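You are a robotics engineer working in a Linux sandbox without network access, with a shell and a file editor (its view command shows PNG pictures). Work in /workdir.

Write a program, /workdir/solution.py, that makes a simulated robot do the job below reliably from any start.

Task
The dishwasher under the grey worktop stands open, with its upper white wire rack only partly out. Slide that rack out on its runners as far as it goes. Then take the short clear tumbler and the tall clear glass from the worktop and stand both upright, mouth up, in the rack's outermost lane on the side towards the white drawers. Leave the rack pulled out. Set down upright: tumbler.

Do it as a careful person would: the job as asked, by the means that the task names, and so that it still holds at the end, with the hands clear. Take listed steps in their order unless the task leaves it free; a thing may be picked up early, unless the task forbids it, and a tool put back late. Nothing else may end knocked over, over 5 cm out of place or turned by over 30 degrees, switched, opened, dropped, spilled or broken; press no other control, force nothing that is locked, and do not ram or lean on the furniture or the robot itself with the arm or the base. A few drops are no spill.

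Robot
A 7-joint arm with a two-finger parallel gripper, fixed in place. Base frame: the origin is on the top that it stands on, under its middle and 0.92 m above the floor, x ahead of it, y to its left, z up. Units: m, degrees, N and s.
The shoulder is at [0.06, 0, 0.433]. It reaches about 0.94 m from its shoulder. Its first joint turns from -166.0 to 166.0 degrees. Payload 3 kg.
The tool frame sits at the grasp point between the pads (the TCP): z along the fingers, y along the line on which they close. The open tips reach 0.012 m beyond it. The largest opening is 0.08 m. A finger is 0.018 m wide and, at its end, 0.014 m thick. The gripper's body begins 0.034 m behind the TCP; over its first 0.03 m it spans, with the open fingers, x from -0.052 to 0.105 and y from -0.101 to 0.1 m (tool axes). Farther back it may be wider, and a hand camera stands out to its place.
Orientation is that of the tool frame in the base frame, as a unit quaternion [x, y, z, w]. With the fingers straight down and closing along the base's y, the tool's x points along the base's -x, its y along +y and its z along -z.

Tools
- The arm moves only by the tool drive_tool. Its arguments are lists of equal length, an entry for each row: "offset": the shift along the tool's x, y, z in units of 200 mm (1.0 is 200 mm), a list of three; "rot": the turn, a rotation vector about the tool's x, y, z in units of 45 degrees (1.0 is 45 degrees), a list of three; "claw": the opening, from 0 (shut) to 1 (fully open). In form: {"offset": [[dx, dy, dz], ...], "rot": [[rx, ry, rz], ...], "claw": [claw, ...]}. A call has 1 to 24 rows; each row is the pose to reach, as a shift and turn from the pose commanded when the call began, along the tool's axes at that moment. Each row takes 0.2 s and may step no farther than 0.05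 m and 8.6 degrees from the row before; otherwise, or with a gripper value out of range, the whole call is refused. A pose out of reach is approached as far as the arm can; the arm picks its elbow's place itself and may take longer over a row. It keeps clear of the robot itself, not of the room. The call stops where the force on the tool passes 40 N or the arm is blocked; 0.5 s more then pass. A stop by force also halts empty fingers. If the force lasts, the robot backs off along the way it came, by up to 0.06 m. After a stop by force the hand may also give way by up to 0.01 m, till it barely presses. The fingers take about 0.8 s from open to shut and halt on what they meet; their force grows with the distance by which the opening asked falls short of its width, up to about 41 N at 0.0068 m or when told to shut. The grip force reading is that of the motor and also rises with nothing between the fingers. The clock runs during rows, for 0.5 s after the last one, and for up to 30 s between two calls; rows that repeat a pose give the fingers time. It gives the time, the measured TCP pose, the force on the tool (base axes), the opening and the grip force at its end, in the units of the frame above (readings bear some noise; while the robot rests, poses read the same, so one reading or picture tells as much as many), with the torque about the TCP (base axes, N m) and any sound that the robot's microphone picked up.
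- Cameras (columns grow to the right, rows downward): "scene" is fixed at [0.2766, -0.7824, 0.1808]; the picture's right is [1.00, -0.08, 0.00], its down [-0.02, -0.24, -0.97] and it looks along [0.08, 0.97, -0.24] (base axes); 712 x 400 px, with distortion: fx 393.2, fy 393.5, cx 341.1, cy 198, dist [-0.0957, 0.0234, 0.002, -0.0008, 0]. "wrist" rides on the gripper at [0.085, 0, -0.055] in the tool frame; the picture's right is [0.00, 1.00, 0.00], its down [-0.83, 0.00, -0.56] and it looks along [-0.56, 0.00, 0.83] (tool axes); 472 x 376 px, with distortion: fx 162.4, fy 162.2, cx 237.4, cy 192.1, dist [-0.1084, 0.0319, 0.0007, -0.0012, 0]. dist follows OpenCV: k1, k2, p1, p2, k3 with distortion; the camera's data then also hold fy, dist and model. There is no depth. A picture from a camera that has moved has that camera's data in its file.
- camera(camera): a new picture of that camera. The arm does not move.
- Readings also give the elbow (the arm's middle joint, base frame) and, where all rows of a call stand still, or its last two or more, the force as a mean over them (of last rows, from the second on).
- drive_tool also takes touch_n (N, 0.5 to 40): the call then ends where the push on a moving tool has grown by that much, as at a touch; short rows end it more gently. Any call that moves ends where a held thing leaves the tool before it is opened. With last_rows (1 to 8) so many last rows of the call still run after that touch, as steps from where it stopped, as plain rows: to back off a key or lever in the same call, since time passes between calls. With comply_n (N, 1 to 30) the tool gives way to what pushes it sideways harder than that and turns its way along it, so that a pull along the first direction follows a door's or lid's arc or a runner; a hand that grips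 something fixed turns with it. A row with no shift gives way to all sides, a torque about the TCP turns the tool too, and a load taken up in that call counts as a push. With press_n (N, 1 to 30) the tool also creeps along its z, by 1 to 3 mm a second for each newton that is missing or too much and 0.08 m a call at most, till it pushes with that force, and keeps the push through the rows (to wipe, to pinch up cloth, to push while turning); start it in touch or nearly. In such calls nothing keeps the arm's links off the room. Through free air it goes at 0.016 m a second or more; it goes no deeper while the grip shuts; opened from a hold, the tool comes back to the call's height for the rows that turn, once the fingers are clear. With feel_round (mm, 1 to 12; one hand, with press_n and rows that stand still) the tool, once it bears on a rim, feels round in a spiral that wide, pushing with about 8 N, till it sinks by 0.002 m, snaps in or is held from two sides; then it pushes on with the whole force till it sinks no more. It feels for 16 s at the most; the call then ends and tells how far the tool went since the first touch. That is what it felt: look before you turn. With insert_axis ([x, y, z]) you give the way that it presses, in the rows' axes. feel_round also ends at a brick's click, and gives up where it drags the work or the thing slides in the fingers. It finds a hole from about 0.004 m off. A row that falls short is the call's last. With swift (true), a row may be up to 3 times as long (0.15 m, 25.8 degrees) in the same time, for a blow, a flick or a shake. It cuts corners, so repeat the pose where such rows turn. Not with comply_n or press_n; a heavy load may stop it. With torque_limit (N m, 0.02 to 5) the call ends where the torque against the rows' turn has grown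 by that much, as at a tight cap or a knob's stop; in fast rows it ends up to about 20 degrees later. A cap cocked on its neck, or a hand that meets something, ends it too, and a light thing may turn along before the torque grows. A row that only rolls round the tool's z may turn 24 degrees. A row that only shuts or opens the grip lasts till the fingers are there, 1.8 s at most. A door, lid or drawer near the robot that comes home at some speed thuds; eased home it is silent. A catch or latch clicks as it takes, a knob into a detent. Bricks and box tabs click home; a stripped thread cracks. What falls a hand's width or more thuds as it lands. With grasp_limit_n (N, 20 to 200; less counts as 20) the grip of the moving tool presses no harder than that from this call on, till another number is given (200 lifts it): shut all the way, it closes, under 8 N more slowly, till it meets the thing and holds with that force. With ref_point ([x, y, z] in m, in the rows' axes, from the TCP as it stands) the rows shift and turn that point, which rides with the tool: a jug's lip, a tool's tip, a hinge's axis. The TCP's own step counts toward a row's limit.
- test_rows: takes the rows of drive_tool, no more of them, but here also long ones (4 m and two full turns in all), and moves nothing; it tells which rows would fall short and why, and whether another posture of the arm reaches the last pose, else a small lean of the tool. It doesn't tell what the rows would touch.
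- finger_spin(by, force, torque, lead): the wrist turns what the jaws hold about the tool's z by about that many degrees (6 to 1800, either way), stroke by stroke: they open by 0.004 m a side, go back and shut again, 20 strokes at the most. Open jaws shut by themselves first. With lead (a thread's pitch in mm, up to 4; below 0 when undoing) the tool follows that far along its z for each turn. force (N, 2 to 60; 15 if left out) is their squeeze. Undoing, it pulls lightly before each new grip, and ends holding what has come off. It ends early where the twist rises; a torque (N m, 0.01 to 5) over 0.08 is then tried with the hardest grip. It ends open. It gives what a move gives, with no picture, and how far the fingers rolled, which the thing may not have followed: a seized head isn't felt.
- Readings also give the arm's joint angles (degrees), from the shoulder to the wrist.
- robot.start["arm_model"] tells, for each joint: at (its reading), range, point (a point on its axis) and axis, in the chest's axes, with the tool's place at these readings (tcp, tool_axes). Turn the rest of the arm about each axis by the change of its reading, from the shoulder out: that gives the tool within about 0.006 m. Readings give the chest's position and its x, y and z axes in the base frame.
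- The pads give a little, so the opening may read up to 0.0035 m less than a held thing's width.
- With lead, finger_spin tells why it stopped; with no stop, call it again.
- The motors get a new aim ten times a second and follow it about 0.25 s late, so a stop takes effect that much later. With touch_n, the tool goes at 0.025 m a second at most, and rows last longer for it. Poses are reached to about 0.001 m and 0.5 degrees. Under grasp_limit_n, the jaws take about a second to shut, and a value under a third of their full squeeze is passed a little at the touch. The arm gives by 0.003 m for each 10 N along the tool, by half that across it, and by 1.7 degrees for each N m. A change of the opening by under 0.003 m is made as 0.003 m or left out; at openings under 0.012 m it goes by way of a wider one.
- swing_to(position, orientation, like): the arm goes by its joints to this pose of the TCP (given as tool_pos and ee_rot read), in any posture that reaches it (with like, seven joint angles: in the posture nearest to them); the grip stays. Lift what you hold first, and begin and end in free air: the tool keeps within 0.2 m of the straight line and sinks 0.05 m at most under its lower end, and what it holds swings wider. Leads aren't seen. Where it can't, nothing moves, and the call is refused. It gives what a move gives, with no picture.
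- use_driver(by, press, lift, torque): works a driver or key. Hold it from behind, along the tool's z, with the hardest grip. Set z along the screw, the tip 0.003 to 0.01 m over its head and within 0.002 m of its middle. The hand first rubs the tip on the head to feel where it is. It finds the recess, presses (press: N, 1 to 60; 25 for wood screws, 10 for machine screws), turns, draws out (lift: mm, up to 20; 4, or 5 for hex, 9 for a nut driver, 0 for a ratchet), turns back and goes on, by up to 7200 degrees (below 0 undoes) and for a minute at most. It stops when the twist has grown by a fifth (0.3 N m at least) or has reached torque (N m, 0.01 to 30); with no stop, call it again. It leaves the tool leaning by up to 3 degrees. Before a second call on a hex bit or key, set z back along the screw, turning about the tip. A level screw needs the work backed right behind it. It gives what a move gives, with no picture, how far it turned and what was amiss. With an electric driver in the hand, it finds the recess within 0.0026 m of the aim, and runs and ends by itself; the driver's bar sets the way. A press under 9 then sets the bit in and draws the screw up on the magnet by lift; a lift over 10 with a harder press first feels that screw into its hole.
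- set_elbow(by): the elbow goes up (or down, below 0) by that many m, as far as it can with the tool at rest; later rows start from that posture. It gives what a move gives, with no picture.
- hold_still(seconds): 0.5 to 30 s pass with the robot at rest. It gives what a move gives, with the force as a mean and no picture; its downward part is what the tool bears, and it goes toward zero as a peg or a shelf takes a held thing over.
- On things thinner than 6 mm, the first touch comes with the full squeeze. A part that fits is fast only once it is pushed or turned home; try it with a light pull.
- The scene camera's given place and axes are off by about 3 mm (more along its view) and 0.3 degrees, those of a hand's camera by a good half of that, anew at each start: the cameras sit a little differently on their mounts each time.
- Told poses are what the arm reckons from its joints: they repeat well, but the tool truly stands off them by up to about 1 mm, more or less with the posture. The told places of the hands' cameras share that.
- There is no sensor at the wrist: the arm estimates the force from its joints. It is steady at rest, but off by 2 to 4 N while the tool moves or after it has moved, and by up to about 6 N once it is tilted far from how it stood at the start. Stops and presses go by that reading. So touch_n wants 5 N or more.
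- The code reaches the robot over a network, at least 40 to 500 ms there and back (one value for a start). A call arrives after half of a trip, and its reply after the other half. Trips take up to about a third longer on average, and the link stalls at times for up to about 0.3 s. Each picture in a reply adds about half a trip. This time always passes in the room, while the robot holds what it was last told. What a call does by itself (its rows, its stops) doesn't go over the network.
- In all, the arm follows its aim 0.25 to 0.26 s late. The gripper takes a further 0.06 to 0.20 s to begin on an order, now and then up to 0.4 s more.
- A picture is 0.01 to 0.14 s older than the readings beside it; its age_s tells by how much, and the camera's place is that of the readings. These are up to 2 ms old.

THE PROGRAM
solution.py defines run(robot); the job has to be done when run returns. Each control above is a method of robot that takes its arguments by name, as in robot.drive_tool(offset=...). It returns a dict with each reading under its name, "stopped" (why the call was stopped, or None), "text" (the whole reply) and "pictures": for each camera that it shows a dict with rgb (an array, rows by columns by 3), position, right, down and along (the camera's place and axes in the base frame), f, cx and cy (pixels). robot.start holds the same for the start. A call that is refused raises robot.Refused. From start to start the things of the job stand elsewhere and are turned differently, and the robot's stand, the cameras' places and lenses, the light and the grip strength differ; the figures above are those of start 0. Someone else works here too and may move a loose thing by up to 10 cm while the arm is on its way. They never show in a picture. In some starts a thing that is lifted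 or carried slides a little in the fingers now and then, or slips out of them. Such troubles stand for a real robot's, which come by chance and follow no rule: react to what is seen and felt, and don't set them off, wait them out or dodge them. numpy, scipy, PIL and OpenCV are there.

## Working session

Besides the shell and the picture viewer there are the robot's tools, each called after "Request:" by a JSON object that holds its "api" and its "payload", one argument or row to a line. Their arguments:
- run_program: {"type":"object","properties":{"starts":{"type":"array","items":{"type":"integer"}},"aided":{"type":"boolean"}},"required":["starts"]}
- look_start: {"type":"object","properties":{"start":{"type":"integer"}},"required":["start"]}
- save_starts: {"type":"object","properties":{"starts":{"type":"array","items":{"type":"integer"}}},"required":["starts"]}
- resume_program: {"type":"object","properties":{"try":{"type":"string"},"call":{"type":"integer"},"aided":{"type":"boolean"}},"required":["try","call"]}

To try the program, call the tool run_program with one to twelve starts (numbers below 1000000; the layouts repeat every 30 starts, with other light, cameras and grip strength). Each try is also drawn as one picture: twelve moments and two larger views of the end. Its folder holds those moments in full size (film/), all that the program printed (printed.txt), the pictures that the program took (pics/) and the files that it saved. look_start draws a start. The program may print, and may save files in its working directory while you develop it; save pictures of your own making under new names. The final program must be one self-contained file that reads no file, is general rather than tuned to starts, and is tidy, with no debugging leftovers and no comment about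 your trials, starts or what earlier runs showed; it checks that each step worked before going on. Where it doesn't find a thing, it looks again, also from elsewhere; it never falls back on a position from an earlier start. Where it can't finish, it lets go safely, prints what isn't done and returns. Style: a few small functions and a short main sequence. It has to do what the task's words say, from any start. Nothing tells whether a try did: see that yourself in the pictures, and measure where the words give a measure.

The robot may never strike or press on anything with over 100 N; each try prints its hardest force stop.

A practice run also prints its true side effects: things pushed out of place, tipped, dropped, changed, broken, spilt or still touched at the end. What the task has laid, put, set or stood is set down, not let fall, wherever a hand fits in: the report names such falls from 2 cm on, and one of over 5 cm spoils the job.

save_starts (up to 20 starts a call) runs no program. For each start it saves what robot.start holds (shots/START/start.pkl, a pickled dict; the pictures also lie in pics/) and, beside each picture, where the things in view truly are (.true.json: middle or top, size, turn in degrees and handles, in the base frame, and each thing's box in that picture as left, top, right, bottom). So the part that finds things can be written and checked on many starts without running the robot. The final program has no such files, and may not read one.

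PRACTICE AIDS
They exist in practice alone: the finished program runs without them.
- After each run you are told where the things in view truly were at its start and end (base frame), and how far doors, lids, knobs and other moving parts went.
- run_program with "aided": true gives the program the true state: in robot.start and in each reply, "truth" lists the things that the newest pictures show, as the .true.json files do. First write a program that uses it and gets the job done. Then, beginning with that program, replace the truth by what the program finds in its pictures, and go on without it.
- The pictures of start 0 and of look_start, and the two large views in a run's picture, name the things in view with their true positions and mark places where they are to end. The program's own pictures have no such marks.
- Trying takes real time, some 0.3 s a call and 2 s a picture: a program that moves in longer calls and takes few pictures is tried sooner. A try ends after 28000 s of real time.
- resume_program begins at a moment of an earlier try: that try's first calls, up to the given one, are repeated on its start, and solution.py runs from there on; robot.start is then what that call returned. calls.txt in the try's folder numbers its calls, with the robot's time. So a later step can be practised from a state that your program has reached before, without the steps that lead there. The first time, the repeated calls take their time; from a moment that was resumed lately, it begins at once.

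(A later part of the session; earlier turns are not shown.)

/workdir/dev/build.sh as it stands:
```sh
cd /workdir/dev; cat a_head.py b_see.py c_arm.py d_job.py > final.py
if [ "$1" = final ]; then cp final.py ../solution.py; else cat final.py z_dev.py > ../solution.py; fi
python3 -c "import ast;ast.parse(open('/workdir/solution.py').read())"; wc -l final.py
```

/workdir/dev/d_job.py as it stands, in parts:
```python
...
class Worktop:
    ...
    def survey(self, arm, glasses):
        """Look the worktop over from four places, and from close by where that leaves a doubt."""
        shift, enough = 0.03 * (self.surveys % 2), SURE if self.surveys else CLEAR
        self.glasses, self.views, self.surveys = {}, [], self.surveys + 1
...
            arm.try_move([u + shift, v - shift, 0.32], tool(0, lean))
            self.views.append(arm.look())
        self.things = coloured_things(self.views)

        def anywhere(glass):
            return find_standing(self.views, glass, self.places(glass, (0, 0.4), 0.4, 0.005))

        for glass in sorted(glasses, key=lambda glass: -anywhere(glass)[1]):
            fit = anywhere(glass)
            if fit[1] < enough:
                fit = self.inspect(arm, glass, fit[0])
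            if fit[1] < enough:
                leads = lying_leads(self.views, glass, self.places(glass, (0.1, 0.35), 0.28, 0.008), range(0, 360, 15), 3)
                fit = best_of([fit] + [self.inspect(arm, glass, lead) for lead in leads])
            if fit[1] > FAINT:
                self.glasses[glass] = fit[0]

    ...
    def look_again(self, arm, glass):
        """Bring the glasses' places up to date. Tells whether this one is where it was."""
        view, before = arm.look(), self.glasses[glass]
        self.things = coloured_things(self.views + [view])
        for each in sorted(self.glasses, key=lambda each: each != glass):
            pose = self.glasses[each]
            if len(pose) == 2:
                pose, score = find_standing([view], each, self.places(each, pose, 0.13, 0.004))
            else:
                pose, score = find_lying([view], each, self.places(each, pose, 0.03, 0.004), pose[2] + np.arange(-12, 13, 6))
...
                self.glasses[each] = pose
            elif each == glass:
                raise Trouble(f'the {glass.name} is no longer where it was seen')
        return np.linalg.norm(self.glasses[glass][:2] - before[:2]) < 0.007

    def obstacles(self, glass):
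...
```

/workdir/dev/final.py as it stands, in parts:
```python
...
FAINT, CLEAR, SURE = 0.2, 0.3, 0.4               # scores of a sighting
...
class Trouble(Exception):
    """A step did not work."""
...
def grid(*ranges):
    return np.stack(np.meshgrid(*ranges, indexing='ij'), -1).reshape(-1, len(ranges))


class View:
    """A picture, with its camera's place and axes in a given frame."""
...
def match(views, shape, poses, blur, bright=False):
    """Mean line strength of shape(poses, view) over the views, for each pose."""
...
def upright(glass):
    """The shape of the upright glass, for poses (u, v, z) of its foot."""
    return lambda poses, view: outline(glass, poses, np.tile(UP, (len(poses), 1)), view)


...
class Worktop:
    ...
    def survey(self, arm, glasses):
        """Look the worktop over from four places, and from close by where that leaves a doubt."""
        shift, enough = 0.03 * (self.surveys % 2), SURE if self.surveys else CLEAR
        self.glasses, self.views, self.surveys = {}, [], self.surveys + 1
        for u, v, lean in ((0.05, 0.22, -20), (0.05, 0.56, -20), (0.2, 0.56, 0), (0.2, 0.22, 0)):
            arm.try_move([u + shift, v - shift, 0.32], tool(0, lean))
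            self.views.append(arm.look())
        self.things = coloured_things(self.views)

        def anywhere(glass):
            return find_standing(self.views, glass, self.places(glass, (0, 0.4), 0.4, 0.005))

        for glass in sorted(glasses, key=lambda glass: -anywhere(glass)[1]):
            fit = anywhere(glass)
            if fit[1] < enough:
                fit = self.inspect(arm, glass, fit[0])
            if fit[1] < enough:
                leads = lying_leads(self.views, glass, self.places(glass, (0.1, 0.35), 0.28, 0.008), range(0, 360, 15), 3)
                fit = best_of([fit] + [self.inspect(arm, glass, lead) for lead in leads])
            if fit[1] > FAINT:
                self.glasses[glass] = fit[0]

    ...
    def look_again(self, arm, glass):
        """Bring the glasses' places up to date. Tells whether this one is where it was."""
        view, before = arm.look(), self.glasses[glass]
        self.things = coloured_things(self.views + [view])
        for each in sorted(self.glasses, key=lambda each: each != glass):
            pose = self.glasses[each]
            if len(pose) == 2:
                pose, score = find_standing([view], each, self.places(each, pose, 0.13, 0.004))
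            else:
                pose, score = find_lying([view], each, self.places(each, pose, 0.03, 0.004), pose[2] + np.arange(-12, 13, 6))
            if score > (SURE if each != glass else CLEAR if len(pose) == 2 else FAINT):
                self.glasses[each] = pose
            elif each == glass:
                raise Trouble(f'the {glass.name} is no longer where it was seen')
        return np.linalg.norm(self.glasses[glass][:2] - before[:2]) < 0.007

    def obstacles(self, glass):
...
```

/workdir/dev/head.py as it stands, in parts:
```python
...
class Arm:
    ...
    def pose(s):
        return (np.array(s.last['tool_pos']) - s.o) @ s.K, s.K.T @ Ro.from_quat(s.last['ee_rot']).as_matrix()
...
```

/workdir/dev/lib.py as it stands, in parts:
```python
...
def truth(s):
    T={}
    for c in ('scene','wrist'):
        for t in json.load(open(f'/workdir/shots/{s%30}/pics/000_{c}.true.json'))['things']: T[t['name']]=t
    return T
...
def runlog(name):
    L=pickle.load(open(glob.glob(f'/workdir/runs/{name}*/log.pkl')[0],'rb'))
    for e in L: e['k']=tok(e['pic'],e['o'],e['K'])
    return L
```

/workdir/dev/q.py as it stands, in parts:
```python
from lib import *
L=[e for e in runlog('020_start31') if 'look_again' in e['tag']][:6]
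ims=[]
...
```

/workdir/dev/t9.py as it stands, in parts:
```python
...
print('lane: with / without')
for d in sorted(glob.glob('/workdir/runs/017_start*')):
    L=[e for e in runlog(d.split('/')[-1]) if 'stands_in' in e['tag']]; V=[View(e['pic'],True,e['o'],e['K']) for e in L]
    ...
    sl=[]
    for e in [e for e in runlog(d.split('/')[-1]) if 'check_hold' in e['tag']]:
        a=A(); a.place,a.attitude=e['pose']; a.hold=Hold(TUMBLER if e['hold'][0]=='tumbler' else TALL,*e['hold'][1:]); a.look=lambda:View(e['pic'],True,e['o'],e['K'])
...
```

Request:
{"api": "resume_program", "payload": {
  "try": "020_start46",
  "call": 43
}}

```text
start 46: the program ran to its end; ended at 67 s after 3 calls; force stops 0; side effects: none; picture: runs/021_start46/film.png
truly, at the start (base frame, m): upper dishwasher rack middle [-0.028, 0.442, -0.32], slid to 0.18 (shut 0.0, open 0.44); plain tumbler middle [-0.107, 0.401, 0.05], turned -178.0 degrees; upper rack glass lane top [-0.03, 0.252, -0.346], turned 90.0 degrees; tall glass middle [-0.014, 0.408, 0.075], turned 75.0 degrees; dishwasher water valve middle [0.303, 0.728, 0.109], turned to 180.0 degrees (shut 0.0, open 180.0)
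truly, at the end (base frame, m): upper dishwasher rack middle [0.232, 0.442, -0.32], slid to 0.44 (shut 0.0, open 0.44); plain tumbler middle [-0.107, 0.401, 0.05], turned -178.0 degrees; upper rack glass lane top [0.23, 0.252, -0.346], turned 90.0 degrees; tall glass middle [-0.014, 0.408, 0.075], turned 75.0 degrees; blue slotted block middle [-0.334, 0.562, 0.093], turned 93.0 degrees; beige pot holder middle [-0.587, 0.396, 0.387], turned 90.0 degrees; pink pot holder pad middle [-0.355, 0.785, 0.375], its own corners [[-0.491, 0.796, 0.376], [-0.349, 0.784, 0.239], [-0.222, 0.795, 0.373], [-0.356, 0.787, 0.516]], 10% lying open; salt pot lid middle [-0.495, 0.734, 0.1], turned 90.0 degrees; salt pot middle [-0.495, 0.736, 0.041], turned 68.0 degrees; butter paddle middle [-0.569, 0.764, 0.098], turned 90.0 degrees
truly, parts that move: upper dishwasher rack slides from 0 (shut) to 440 (open) mm: 180 at the start, 180 to 440 on the way, 440 at the end; dishwasher water valve turns from 0 (shut) to 180 (open) degrees: 180 at the start, 180 to 180 on the way, 180 at the end; upper spray arm turns from 0 (shut) to 360 (open) degrees: 0 at the start, 0 to 0 on the way, -0 at the end; detergent flap turns from 0 (shut) to 100 (open) degrees: -0 at the start, -0 to -0 on the way, -0 at the end; dishwasher door turns from 0 (shut) to 88 (open) degrees: 49 at the start, 49 to 49 on the way, 49 at the end; bottle pull-out drawer slides from 0 (shut) to 420 (open) mm: 0 at the start, 0 to 0 on the way, 0 at the end
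every row is in reach
time_s: 67.0
tool_pos: [-0.3571, 0.4942, 0.3205]
ee_rot: [0.697, -0.697, 0.121, 0.121]
wrist_force: [1.6, 1.0, 0.4]
wrist_torque: [-0.28, 0.22, -0.23]
grip_width: 0.08
gripper_force: 0.1
joint angles: [107.7, 35.2, 24.5, 86.1, -1.3, 76.5, 40.4]
elbow: [-0.0468, 0.2219, 0.6477]
joints allow a turn about the tool's z of: [0.0, -270.0]
chest position: [-0.0, -0.0002, 0.433]
chest axes: [[1.0, 0.0, 0.0], [0.0, 1.0, 0.0], [0.0, 0.0, 1.0]]
stops so far: 1
stopped in row 2: the arm was blocked (arm near the robot's body); the commanded pose is now the measured one
```

```bash
cd /workdir/dev; python3 - <<'E'
from lib import *
print([t for t in truth(0).values() if 'lane' in t['name']])
for r in ('020_start31','020_start49','019_start20'):
    e=runlog(r)[-1]
    for t in e['truth']:
        if 'lane' in t['name'] or 'glass' in t['name'] or 'tumbler' in t['name']:
            print(r,t['name'],((np.array(t.get('centre',t.get('top')))-e['o'])@e['K']).round(3),t.get('size'),t.get('tilt'))
s=open('d_job.py').read()
s=s.replace("(0.05, 0.56, -20), (0.2, 0.56, 0)","(0.05, 0.48, -20), (0.2, 0.52, 0)")
s=s.replace("""            if score > (SURE if each != glass else CLEAR if len(pose) == 2 else FAINT):
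                self.glasses[each] = pose
            elif each == glass:
                raise Trouble(f'the {glass.name} is no longer where it was seen')
        return np.linalg.norm(self.glasses[glass][:2] - before[:2]) < 0.007
""","""            unmoved = np.linalg.norm(pose[:2] - self.glasses[each][:2]) < 0.007
            if score > (FAINT if unmoved else CLEAR if each == glass else SURE):
                self.glasses[each] = pose
            elif each == glass:
                raise Trouble(f'the {glass.name} is no longer where it was seen')
        return np.linalg.norm(self.glasses[glass][:2] - before[:2]) < 0.007
""")
open('d_job.py','w').write(s)
E
cat d_job.py | sed -n 1,75p
```

```text
[{'name': 'upper rack glass lane', 'top': [0.157, 0.129, -0.346], 'size': [0.08, 0.4], 'yaw': 45.0}]
020_start31 plain tumbler [-0.191 -0.103 -0.296] [0.068, 0.065, 0.1] 0
020_start31 upper rack glass lane [-0.193 -0.031 -0.346] [0.08, 0.4] None
020_start31 tall glass [-0.19  -0.173 -0.271] [0.064, 0.062, 0.15] 0
020_start49 plain tumbler [-0.191 -0.102 -0.296] [0.068, 0.065, 0.1] 0
020_start49 upper rack glass lane [-0.194 -0.029 -0.346] [0.08, 0.4] None
020_start49 tall glass [-0.193 -0.176 -0.271] [0.064, 0.062, 0.15] 0
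019_start20 plain tumbler [-0.19  -0.102 -0.296] [0.068, 0.065, 0.1] 0
019_start20 upper rack glass lane [-0.192 -0.033 -0.346] [0.08, 0.4] None
019_start20 tall glass [-0.19  -0.18  -0.271] [0.064, 0.062, 0.15] 0


# ---------------------------------------------------------------- the worktop

class Worktop:
    """Where the glasses and the other things on the worktop were last seen."""

    def __init__(self):
        self.glasses, self.things, self.views, self.surveys = {}, np.zeros((0, 3)), [], 0

    def survey(self, arm, glasses):
        """Look the worktop over from four places, and from close by where that leaves a doubt."""
        shift, enough = 0.03 * (self.surveys % 2), SURE if self.surveys else CLEAR
        self.glasses, self.views, self.surveys = {}, [], self.surveys + 1
        for u, v, lean in ((0.05, 0.22, -20), (0.05, 0.48, -20), (0.2, 0.52, 0), (0.2, 0.22, 0)):
            arm.try_move([u + shift, v - shift, 0.32], tool(0, lean))
            self.views.append(arm.look())
        self.things = coloured_things(self.views)

        def anywhere(glass):
            return find_standing(self.views, glass, self.places(glass, (0, 0.4), 0.4, 0.005))

        for glass in sorted(glasses, key=lambda glass: -anywhere(glass)[1]):
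            fit = anywhere(glass)
            if fit[1] < enough:
                fit = self.inspect(arm, glass, fit[0])
            if fit[1] < enough:
                leads = lying_leads(self.views, glass, self.places(glass, (0.1, 0.35), 0.28, 0.008), range(0, 360, 15), 3)
                fit = best_of([fit] + [self.inspect(arm, glass, lead) for lead in leads])
            if fit[1] > FAINT:
                self.glasses[glass] = fit[0]

    def places(self, glass, middle, reach, step):
        """Places on the worktop round a middle that the other glass leaves free."""
        places = middle[:2] + grid(*[np.arange(-reach, reach, step)] * 2)
        places = places[((places > [-0.3, FRONT + 0.01]) & (places < [WALL - 0.025, 0.72])).all(1)]
        for other, pose in self.glasses.items():
            if other != glass:
                places = places[np.linalg.norm(places - pose[:2], axis=1) > 0.055]
        return places

    def inspect(self, arm, glass, lead):
        """Look for the glass near a lead. If it lies, the views of its two ends tell foot from mouth."""
        def look_at(place):
            arm.try_move(arm.above(np.minimum(place[:2] + [0.06, 0], [0.25, 0.58]), 0.23), tool())
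            return arm.look()
        views = [look_at(lead)]
        pose, _ = find_lying(views, glass, self.places(glass, lead, 0.07, 0.005), range(0, 360, 10))
        views += [look_at(pose + end * glass.height * turn_z(pose[2])[:, 0]) for end in (-0.5, 0.5)]
        places = self.places(glass, lead, 0.08, 0.004)
        return best_of([find_standing(views, glass, places)]
                       + [find_lying(views, glass, places, pose[2] + flip + np.arange(-12, 13, 6)) for flip in (0, 180)])

    def look_again(self, arm, glass):
        """Bring the glasses' places up to date. Tells whether this one is where it was."""
        view, before = arm.look(), self.glasses[glass]
        self.things = coloured_things(self.views + [view])
        for each in sorted(self.glasses, key=lambda each: each != glass):
            pose = self.glasses[each]
            if len(pose) == 2:
                pose, score = find_standing([view], each, self.places(each, pose, 0.13, 0.004))
            else:
                pose, score = find_lying([view], each, self.places(each, pose, 0.03, 0.004), pose[2] + np.arange(-12, 13, 6))
            unmoved = np.linalg.norm(pose[:2] - self.glasses[each][:2]) < 0.007
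            if score > (FAINT if unmoved else CLEAR if each == glass else SURE):
                self.glasses[each] = pose
            elif each == glass:
                raise Trouble(f'the {glass.name} is no longer where it was seen')
        return np.linalg.norm(self.glasses[glass][:2] - before[:2]) < 0.007

    def obstacles(self, glass):
        """Top points of all but this glass."""
        points = [self.things]
        ring = turn_z(np.arange(0, 360, 15))[..., 0]
        for other, pose in self.glasses.items():
```

```bash
cd /workdir/dev; sh build.sh; cat > q.py <<'E'
from lib import *
exec(open('final.py').read())
for d in sorted(glob.glob('/workdir/runs/017_start*')+glob.glob('/workdir/runs/019_start*')+glob.glob('/workdir/runs/020_start*')):
    L=runlog(d.split('/')[-1])
    for nm in ('plain tumbler','tall glass'):
        S=[(e['tag'][:6],round(e['pose'][0][2],2),((np.array(t['centre'])-e['o'])@e['K'])[:2]) for e in L for t in e['truth'] if t['name']==nm and abs(t['centre'][2]-t['size'][2]/2)<0.003 and not e['hold'] and e['n']>20]
        mv=[(S[i][1],S[i+1][0],S[i+1][1],round(np.linalg.norm(S[i+1][2]-S[i][2])*1e3)) for i in range(len(S)-1) if np.linalg.norm(S[i+1][2]-S[i][2])>0.004]
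        if mv: print(d[-11:],nm[:5],str(mv).replace('np.float64',''))
E=[]
for d in sorted(glob.glob('/workdir/runs/017_start*')):
    for e in runlog(d.split('/')[-1]):
        if e['tag'].startswith('check_hold') and e['pose'][0][1]>0.1:
            g=TUMBLER if e['hold'][0]=='tumbler' else TALL; P,A=e['pose']; f=P+A@e['hold'][1]
            if abs(f[2])>0.005: continue
            t=[t for t in e['truth'] if g.name in t['name']][0]; c=(np.array(t['centre'])-e['o'])@e['K']
            v=View(e['pic'],True,e['o'],e['K']); poses=np.c_[f[:2]+grid(*[np.arange(-0.03,0.03,0.001)]*2),np.zeros(3600)]
            sc=match([v],upright(g),poses,2.0); p=poses[sc.argmax()]
            E.append((g is TALL,*((p-c)[:2]*1e3),*((f-c)[:2]*1e3),sc.max()))
print(np.array(E).round(1))
E
python3 q.py
```

```text
843 final.py
/017_start0 plain [((0.25), 'look_a', (0.14), 75)]
017_start12 plain [((0.25), 'look_a', (0.14), 85)]
017_start15 tall  [((-0.06), 'survey', (0.32), 4)]
/017_start2 plain [((-0.06), 'survey', (0.32), 4)]
/017_start2 tall  [((-0.06), 'survey', (0.32), 4)]
/017_start3 plain [((0.14), 'survey', (0.32), 179)]
/017_start3 tall  [((-0.06), 'survey', (0.32), 4)]
/017_start5 plain [((0.25), 'look_a', (0.14), 52)]
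/017_start5 tall  [((-0.06), 'survey', (0.32), 4)]
019_start12 plain [((0.25), 'look_a', (0.14), 86)]
019_start17 plain [((0.25), 'look_a', (0.14), 56)]
019_start20 plain [((0.25), 'look_a', (0.14), 75), ((0.14), 'survey', (0.32), 105)]
019_start22 plain [((0.25), 'look_a', (0.14), 88)]
020_start41 plain [((-0.06), 'look_i', (-0.04), 4)]
020_start49 tall  [((-0.06), 'look_i', (-0.04), 4)]
020_start51 plain [((-0.06), 'look_i', (-0.04), 5)]
020_start51 tall  [((-0.06), 'look_i', (-0.04), 5)]
020_start58 plain [((0.14), 'survey', (0.32), 9)]
[[ 0.  -1.4  1.4 -0.4  0.4  0.6]
 [ 1.  -0.8 -1.2 -0.8 -0.2  0.7]
 [ 0.   0.3  2.7  0.3  0.7  0.5]
 [ 1.  -1.9  3.5 -0.9  1.5  0.6]
 [ 0.  -1.1 -1.9 -3.1  0.1  0.6]
 [ 1.  -2.3  0.  -3.3  0.   0.6]
 [ 0.  -3.   1.  -2.  -0.   0.4]
 [ 1.  -2.6  0.7 -4.6 -0.3  0.7]
 [ 0.  -0.7  0.   1.3  0.   0.4]
 [ 1.   4.  -1.7 -0.   0.3  0.5]
 [ 0.  -1.  -1.9 -2.  -0.9  0.5]
 [ 1.   1.5 -1.3  0.5 -0.3  0.7]
 [ 0.  -3.   2.9 -1.  -0.1  0.5]
 [ 0.  -0.2  2.1 -4.2  0.1  0.5]
 [ 1.  -2.5  3.1 -3.5  1.1  0.7]
 [ 0.   1.6 -0.1  0.6 -0.1  0.6]
 [ 1.   1.3  2.5  1.3  0.5  0.5]
 [ 0.   2.7 -1.   1.7 -0.   0.6]
 [ 1.   6.1 -5.5  3.1 -1.5  0.6]
 [ 0.   1.2 -1.1  0.2 -1.1  0.7]
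 [ 1.  -0.  -3.7  1.  -0.7  0.7]
 [ 0.   0.7 -4.5  0.7 -0.5  0.5]
 [ 1.   0.7 -2.4  1.7 -0.4  0.6]
 [ 0.   1.  -1.6 -1.   0.4  0.7]
 [ 1.  -2.  -1.5 -1.  -0.5  0.6]]
```

```bash
cd /workdir/dev; cat build.sh; sh build.sh final; wc -l ../solution.py; cat ../solution.py | sed -n 1,330p
```

```text
cd /workdir/dev; cat a_head.py b_see.py c_arm.py d_job.py > final.py
if [ "$1" = final ]; then cp final.py ../solution.py; else cat final.py z_dev.py > ../solution.py; fi
python3 -c "import ast;ast.parse(open('/workdir/solution.py').read())"; wc -l final.py
843 final.py
843 ../solution.py
"""Pull out the dishwasher's upper rack and stand two glasses in its outer lane.

Places are in the kitchen frame, which is found from the pictures: u runs along the
worktop towards the window wall, v towards the back wall, and z is 0 on the worktop.
"""
from collections import namedtuple

import cv2
import numpy as np
from scipy.spatial.transform import Rotation

Glass = namedtuple('Glass', 'name height base foot_radius rim_radius lane_v most_lean')
Hold = namedtuple('Hold', 'glass foot lean')     # the foot in the tool frame; the tool's lean on the glass

# Each glass's spot in the lane lies between two of the pegs on the rack's side.
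TUMBLER = Glass('tumbler', 0.100, 0.008, 0.027, 0.033, -0.1025, 10)
TALL = Glass('tall glass', 0.150, 0.014, 0.030, 0.031, -0.174, 30)

FRONT, WALL = 0.10, 0.36                         # the worktop's front edge (v) and the window wall (u)
RAIL_OUT = -0.26                                 # v of the rack's front rail at its end stop
RAIL_GRIP_U, RAIL_Z = -0.11, -0.255
LANE_U, PEG_TOP, RACK_FLOOR = -0.1895, -0.224, -0.346
CRUISE = 0.25                                    # a height clear of all that stands on the worktop
FAINT, CLEAR, SURE = 0.2, 0.3, 0.4               # scores of a sighting
UP = np.array([0.0, 0.0, 1.0])
SHOULDER = np.array([0.06, 0.0, 0.433])          # in the base frame

# The open hand, its camera and the wrist, as balls (x, y, z, radius) in the tool frame.
HAND = np.array(
    [(0, y, z, r) for y in np.linspace(-0.08, 0.08, 9) for z, r in ((-0.056, 0.024), (-0.09, 0.032))]
    + [(0, s * y, z, r) for s in (-1, 1) for y, z, r in ((0.05, 0.002, 0.012), (0.05, -0.012, 0.012), (0.058, -0.025, 0.014))]
    + [(0.09, 0, -0.063, 0.022), (0.06, 0, -0.08, 0.015), (-0.032, 0, -0.063, 0.026)]
    + [(0, 0, z, 0.048) for z in (-0.14, -0.19, -0.24)])


class Trouble(Exception):
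    """A step did not work."""


# ---------------------------------------------------------------- seeing

def turn_z(degrees):
    return Rotation.from_rotvec(np.multiply.outer(degrees, UP), degrees=True).as_matrix()


def unit(vectors):
    return vectors / (np.linalg.norm(vectors, axis=-1, keepdims=True) + 1e-9)


def grid(*ranges):
    return np.stack(np.meshgrid(*ranges, indexing='ij'), -1).reshape(-1, len(ranges))


class View:
    """A picture, with its camera's place and axes in a given frame."""

    def __init__(self, picture, on_hand, origin=np.zeros(3), axes=np.eye(3)):
        self.picture, self.on_hand = picture, on_hand
        self.position = ((picture['position'] - origin) @ axes).astype(np.float32)
        self.axes = (np.array([picture[k] for k in ('right', 'down', 'along')]) @ axes).astype(np.float32)
        self.rgb = picture['rgb'].astype(np.float32)
        self.slopes = {}

    def project(self, points):
        """Pixels of the points, and whether they are in the picture and clear of the hand."""
        c = self.picture
        d = (points.astype(np.float32) - self.position) @ self.axes.T
        depth = np.maximum(d[..., 2], 1e-3)
        x, y = np.clip(d[..., 0] / depth, -3, 3), np.clip(d[..., 1] / depth, -3, 3)
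        k1, k2, p1, p2, k3 = map(float, c['dist'])
        r2 = x * x + y * y
        gain = 1 + r2 * (k1 + r2 * (k2 + r2 * k3))
        col = float(c['cx']) + float(c['f']) * (x * gain + 2 * p1 * x * y + p2 * (r2 + 2 * x * x))
        row = float(c['cy']) + float(c['fy']) * (y * gain + p1 * (r2 + 2 * y * y) + 2 * p2 * x * y)
        seen = (col > 2) & (row > 2) & (col < self.rgb.shape[1] - 3) & (row < self.rgb.shape[0] - 3) & (r2 < 5)
        if self.on_hand:
            seen &= (y < 0.72) & ~((y > 0.25) & (abs(x) > 0.34) & (abs(x) < 0.3 + 1.1 * y))
        return np.stack([col, row], -1), seen

    def rays(self, pixels):
        c = self.picture
        lens = np.array([[c['f'], 0, c['cx']], [0, c['fy'], c['cy']], [0, 0, 1]], float)
        flat = cv2.undistortPoints(pixels.reshape(-1, 1, 2).astype(float), lens, np.array(c['dist'], float))
        return np.c_[flat[:, 0], np.ones(len(flat))] @ self.axes

    def sample(self, image, pixels):
        flat = pixels.reshape(-1, 2)
        values = cv2.remap(image, np.resize(flat, (len(flat) // 1000 + 1, 1000, 2)), None, cv2.INTER_LINEAR)
        return np.moveaxis(values.reshape(-1, image.shape[2])[:len(flat)].reshape(*pixels.shape[:-1], -1), -1, 0)

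    def derivatives(self, blur):
        """First and second derivatives of the log brightness, at a scale in pixels."""
        if blur not in self.slopes:
            light = cv2.GaussianBlur(np.log(self.rgb.mean(2) + 12), (0, 0), blur)
            self.slopes[blur] = (
                np.dstack([cv2.Sobel(light, -1, *n) * blur / 8 for n in ((1, 0), (0, 1))]),
                np.dstack([cv2.Sobel(light, -1, *n) * blur ** 2 / 4 for n in ((2, 0), (0, 2), (1, 1))]))
        return self.slopes[blur]

    def lines(self, points, ways, blur, bright):
        """How clearly a bright wire (or else any outline) runs through each point along its way."""
        pixels, seen = self.project(points)
        tx, ty = np.moveaxis(unit(self.project(points + 0.002 * ways)[0] - pixels), -1, 0)
        first, second = self.derivatives(blur)
        xx, yy, xy = self.sample(second, pixels)
        across = xx * ty * ty + yy * tx * tx - 2 * xy * tx * ty
        if bright:
            return np.tanh(-across / 0.15) * seen, seen
        gx, gy = self.sample(first, pixels)
        strong = np.hypot(gy * tx - gx * ty, across)
        astray = np.hypot(gx * tx + gy * ty, xx + yy - across)
        return (strong - astray) / (strong + astray + 0.015) * seen, seen


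def match(views, shape, poses, blur, bright=False):
    """Mean line strength of shape(poses, view) over the views, for each pose."""
    scores = []
    for part in np.array_split(poses, len(poses) // 1000 + 1):
        total = count = 0
        for view in views:
            strength, seen = view.lines(*shape(part, view), blur, bright)
            total, count = total + strength.mean(1), count + seen.mean(1)
        scores.append(total / np.maximum(count, 0.5 * len(views)))
    return np.concatenate(scores)


def refine(views, shape, pose, steps, bright=False, reach=3):
    """The best pose near the given one, on ever finer grids, and its score."""
    offsets = grid(*[np.unique(np.arange(-reach, reach + 1) * step) for step in steps])
    for scale in (1, 0.4, 0.15):
        scores = match(views, shape, pose + scale * offsets, 1.0, bright)
        pose = pose + scale * offsets[scores.argmax()]
    return pose, scores.max()


def best_of(fits):
    return max(fits, key=lambda fit: fit[1])


def rack_wires():
    """Points on the wires of the rack's front part, from the front rail's middle, and their ways."""
    wires = [((-0.22, -0.001, -0.251), (0.20, -0.001, -0.251), 30), ((-0.21, 0.003, -0.293), (0.19, 0.003, -0.293), 30)]
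    for u, z in ((-0.2365, -0.229), (-0.2415, -0.249), (-0.236, -0.295), (-0.145, -0.342), (-0.0505, -0.344),
                 (0.020, -0.199), (0.2145, -0.294), (0.2205, -0.253)):
        wires.append(((u, 0.03, z), (u, 0.12, z), 7))
    for u in -0.2055 + 0.0557 * np.arange(8):
        wires += [((u, 0.03, -0.35), (u, 0.12, -0.35), 5), ((u, 0.0005, -0.262), (u, 0.0065, -0.32), 4)]
    for v in 0.0285 + 0.029 * np.arange(3):
        wires.append(((-0.19, v, -0.3495), (0.1, v, -0.3495), 9))
    return (np.vstack([np.linspace(a, b, n) for a, b, n in wires]),
            np.vstack([[unit(np.subtract(b, a))] * n for a, b, n in wires]))


RACK_WIRES = rack_wires()


def rack_shape(poses, view):
    """The rack's wires for poses (x, y, turn)."""
    points, ways = (p @ turn_z(-poses[:, 2]) for p in RACK_WIRES)
    return points + poses[:, None] * [1, 1, 0], ways


def room_turn(view):
    """The turn of the room's level edges about z, up to quarter turns."""
    slope = view.derivatives(1.5)[0]
    size = np.linalg.norm(slope, axis=2)
    rows, cols = np.nonzero(size > np.percentile(size, 85))
    pixels, along = np.c_[cols, rows], unit(slope[rows, cols])[:, ::-1] * [1, -1]
    normals = unit(np.cross(view.rays(pixels), view.rays(pixels + along)))
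    normals = normals[abs(normals[:, 2]) > 0.15]
    turns = np.arange(0, 90, 0.25)
    off = normals @ turn_z(turns)
    return turns[np.exp(-(off[..., :2] / 0.02) ** 2).sum((1, 2)).argmax()]


def search_rack(view):
    """The rack's pose in the base frame, from a picture of the room, and its score."""
    places = grid(np.arange(0.2, 0.6, 0.005), np.arange(-0.42, -0.05, 0.005), [0])
    poses = np.vstack([places @ turn_z(-turn) + [0, 0, turn] for turn in room_turn(view) + np.arange(-180, 180, 90)])
    scores = match([view], rack_shape, poses, 1.5, bright=True)
    return best_of(refine([view], rack_shape, pose, (0.002, 0.002, 0.6), True, 2) for pose in poses[np.argsort(-scores)[:12]])


def outline(glass, feet, axes, view, with_base=False):
    """Points and ways of the glass's rim, sides and foot as the view sees them."""
    feet, axes = feet[:, None], axes[:, None]
    sight = view.position - feet
    above = (sight * axes).sum(-1, keepdims=True)
    near = unit(sight - above * axes)
    side = np.cross(axes, near)
    taper = (glass.rim_radius - glass.foot_radius) / glass.height
    facing = np.clip((glass.foot_radius + taper * above) / ((sight * near).sum(-1, keepdims=True) + 1e-9), -1, 1)
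    graze = np.arccos(facing)
    around, along = (12, 12) if with_base else (24, 8)
    ring = np.linspace(0, 2 * np.pi, around, endpoint=False)[:, None]
    arcs = [(ring, glass.height, glass.rim_radius), (graze * np.linspace(-0.9, 0.9, along)[:, None], 0, glass.foot_radius)]
    if with_base:
        arcs.append((ring, glass.base, glass.foot_radius - 0.002))
    points, ways = [], []
    for angles, up, radius in arcs:
        points.append(feet + up * axes + radius * (np.cos(angles) * near + np.sin(angles) * side))
        ways.append(np.cos(angles) * side - np.sin(angles) * near)
    up = np.linspace(0.1, 0.9, along)[:, None] * glass.height
    for angle in (graze, -graze):
        out = np.cos(angle) * near + np.sin(angle) * side
        points.append(feet + up * axes + (glass.foot_radius + taper * up) * out)
        ways.append(np.repeat(axes + taper * out, len(up), 1))
    return np.concatenate(points, 1), np.concatenate(ways, 1)


def upright(glass):
    """The shape of the upright glass, for poses (u, v, z) of its foot."""
    return lambda poses, view: outline(glass, poses, np.tile(UP, (len(poses), 1)), view)


def lying(glass):
    """The shape of the glass on its side, for poses (u, v of its middle, heading of its mouth)."""
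    def shape(poses, view):
        axes = unit(turn_z(poses[:, 2])[..., 0] + UP * (glass.rim_radius - glass.foot_radius) / glass.height)
        middles = np.c_[poses[:, :2], np.full(len(poses), (glass.rim_radius + glass.foot_radius) / 2)]
        return outline(glass, middles - axes * glass.height / 2, axes, view, with_base=True)
    return shape


def find_standing(views, glass, places, floor=0.0):
    """The best place (u, v) for the standing glass, and its score."""
    poses = np.c_[places, np.full(len(places), floor)]
    pose, score = refine(views, upright(glass), poses[match(views, upright(glass), poses, 1.3).argmax()], (0.0015, 0.0015, 0))
    return pose[:2], score


def lying_leads(views, glass, places, headings, count):
    """The likeliest poses of the glass on its side, well apart from each other."""
    poses = np.vstack([np.c_[places, np.full(len(places), heading)] for heading in headings])
    scores = match(views, lying(glass), poses, 1.6)
    for _ in range(count):
        best = poses[scores.argmax()]
        scores[np.linalg.norm(poses[:, :2] - best[:2], axis=1) < 0.1] = -1
        yield best


def find_lying(views, glass, places, headings):
    lead = next(lying_leads(views, glass, places, headings, 1))
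    return refine(views, lying(glass), lead, (0.002, 0.002, 2))


def coloured_things(views):
    """Top points of the coloured things on the grey worktop: what looks coloured from every side."""
    heights = np.arange(0.03, 0.23, 0.01)
    points = grid(np.arange(-0.25, WALL, 0.01), np.arange(FRONT, 0.76, 0.01), heights).reshape(-1, len(heights), 3)
    sightings, plain = 0, False
    for view in views:
        pixels, seen = view.project(points)
        red, _, blue = view.sample(np.log(cv2.GaussianBlur(view.rgb, (0, 0), 1) + 8), pixels)
        sightings = sightings + seen
        plain = plain | (seen & (abs(red - blue - np.median((red - blue)[seen])) < 0.25))
    solid = (sightings >= 3) & ~plain
    solid &= solid.cumsum(1) > 0.5 * np.arange(1, len(heights) + 1)
    return np.c_[points[:, 0, :2], (solid * heights).max(1)][solid.any(1)]


# ---------------------------------------------------------------- moving

def tool(heading=0, lean=0, roll=0):
    """Fingers down; the wrist leans towards the camera by lean and towards -v by roll."""
    pitch = Rotation.from_euler('y', -lean, degrees=True).as_matrix()
    return Rotation.from_euler('x', roll, degrees=True).as_matrix() @ turn_z(heading) @ np.diag([-1.0, 1, -1]) @ pitch


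class Arm:
    """The robot, moved and read in the kitchen frame."""

    def __init__(self, robot):
        self.robot, self.state = robot, robot.start
        self.origin, self.axes = np.zeros(3), np.eye(3)
        self.claw, self.hold = 1.0, None

    @property
    def place(self):
        return (self.state['tool_pos'] - self.origin) @ self.axes

    @property
    def attitude(self):
        return self.axes.T @ Rotation.from_quat(self.state['ee_rot']).as_matrix()

    @property
    def force(self):
        return self.state['wrist_force'] @ self.axes

    @property
    def shoulder(self):
        return ((SHOULDER - self.origin) @ self.axes)[:2]

    def anchor(self, rack, rail_v=0.0):
        """Move the frame so that the rack at this pose stands square, with its front rail at rail_v."""
        self.origin = self.origin + self.axes @ (rack * [1, 1, 0] - turn_z(rack[2])[:, 1] * rail_v)
        self.axes = self.axes @ turn_z(rack[2])

    def look(self, camera='wrist'):
        picture = self.robot.camera(camera=camera)['pictures'][camera]
        return View(picture, camera == 'wrist', self.origin, self.axes)

    def note(self, state):
        """Take in the readings after a motion, and check that what was held still is."""
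        self.state = state
        if self.hold and ('left the tool' in (state['stopped'] or '') or state['grip_width'] < 0.05):
            name, self.hold = self.hold.glass.name, None
            raise Trouble(f'the {name} slipped out of the fingers')

    def way_to(self, place, attitude):
        """The shift and turn to a pose, in tool axes."""
        return (place - self.place) @ self.attitude, Rotation.from_matrix(self.attitude.T @ attitude).as_rotvec(degrees=True)

    def rows(self, shift, turn, parts):
        return dict(offset=np.outer(parts, shift / 0.2).tolist(), rot=np.outer(parts, turn / 45).tolist(),
                    claw=[self.claw] * len(parts))

    def reaches(self, place, attitude):
        reply = self.robot.test_rows(**self.rows(*self.way_to(place, attitude), np.arange(1, 11) / 10))
        return 'short by' not in reply['text']

    def drive(self, shift, turn, parts, **options):
        """Go through these parts of a shift and turn. Tells whether it ran to its end."""
        self.note(self.robot.drive_tool(**self.rows(shift, turn, parts), **options))
        return not self.state['stopped']

    def try_move(self, place, attitude=None, step=0.04, **options):
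        """Go straight to a pose. Tells whether nothing stopped the hand."""
        attitude = self.attitude if attitude is None else attitude
        for _ in range(12):
```

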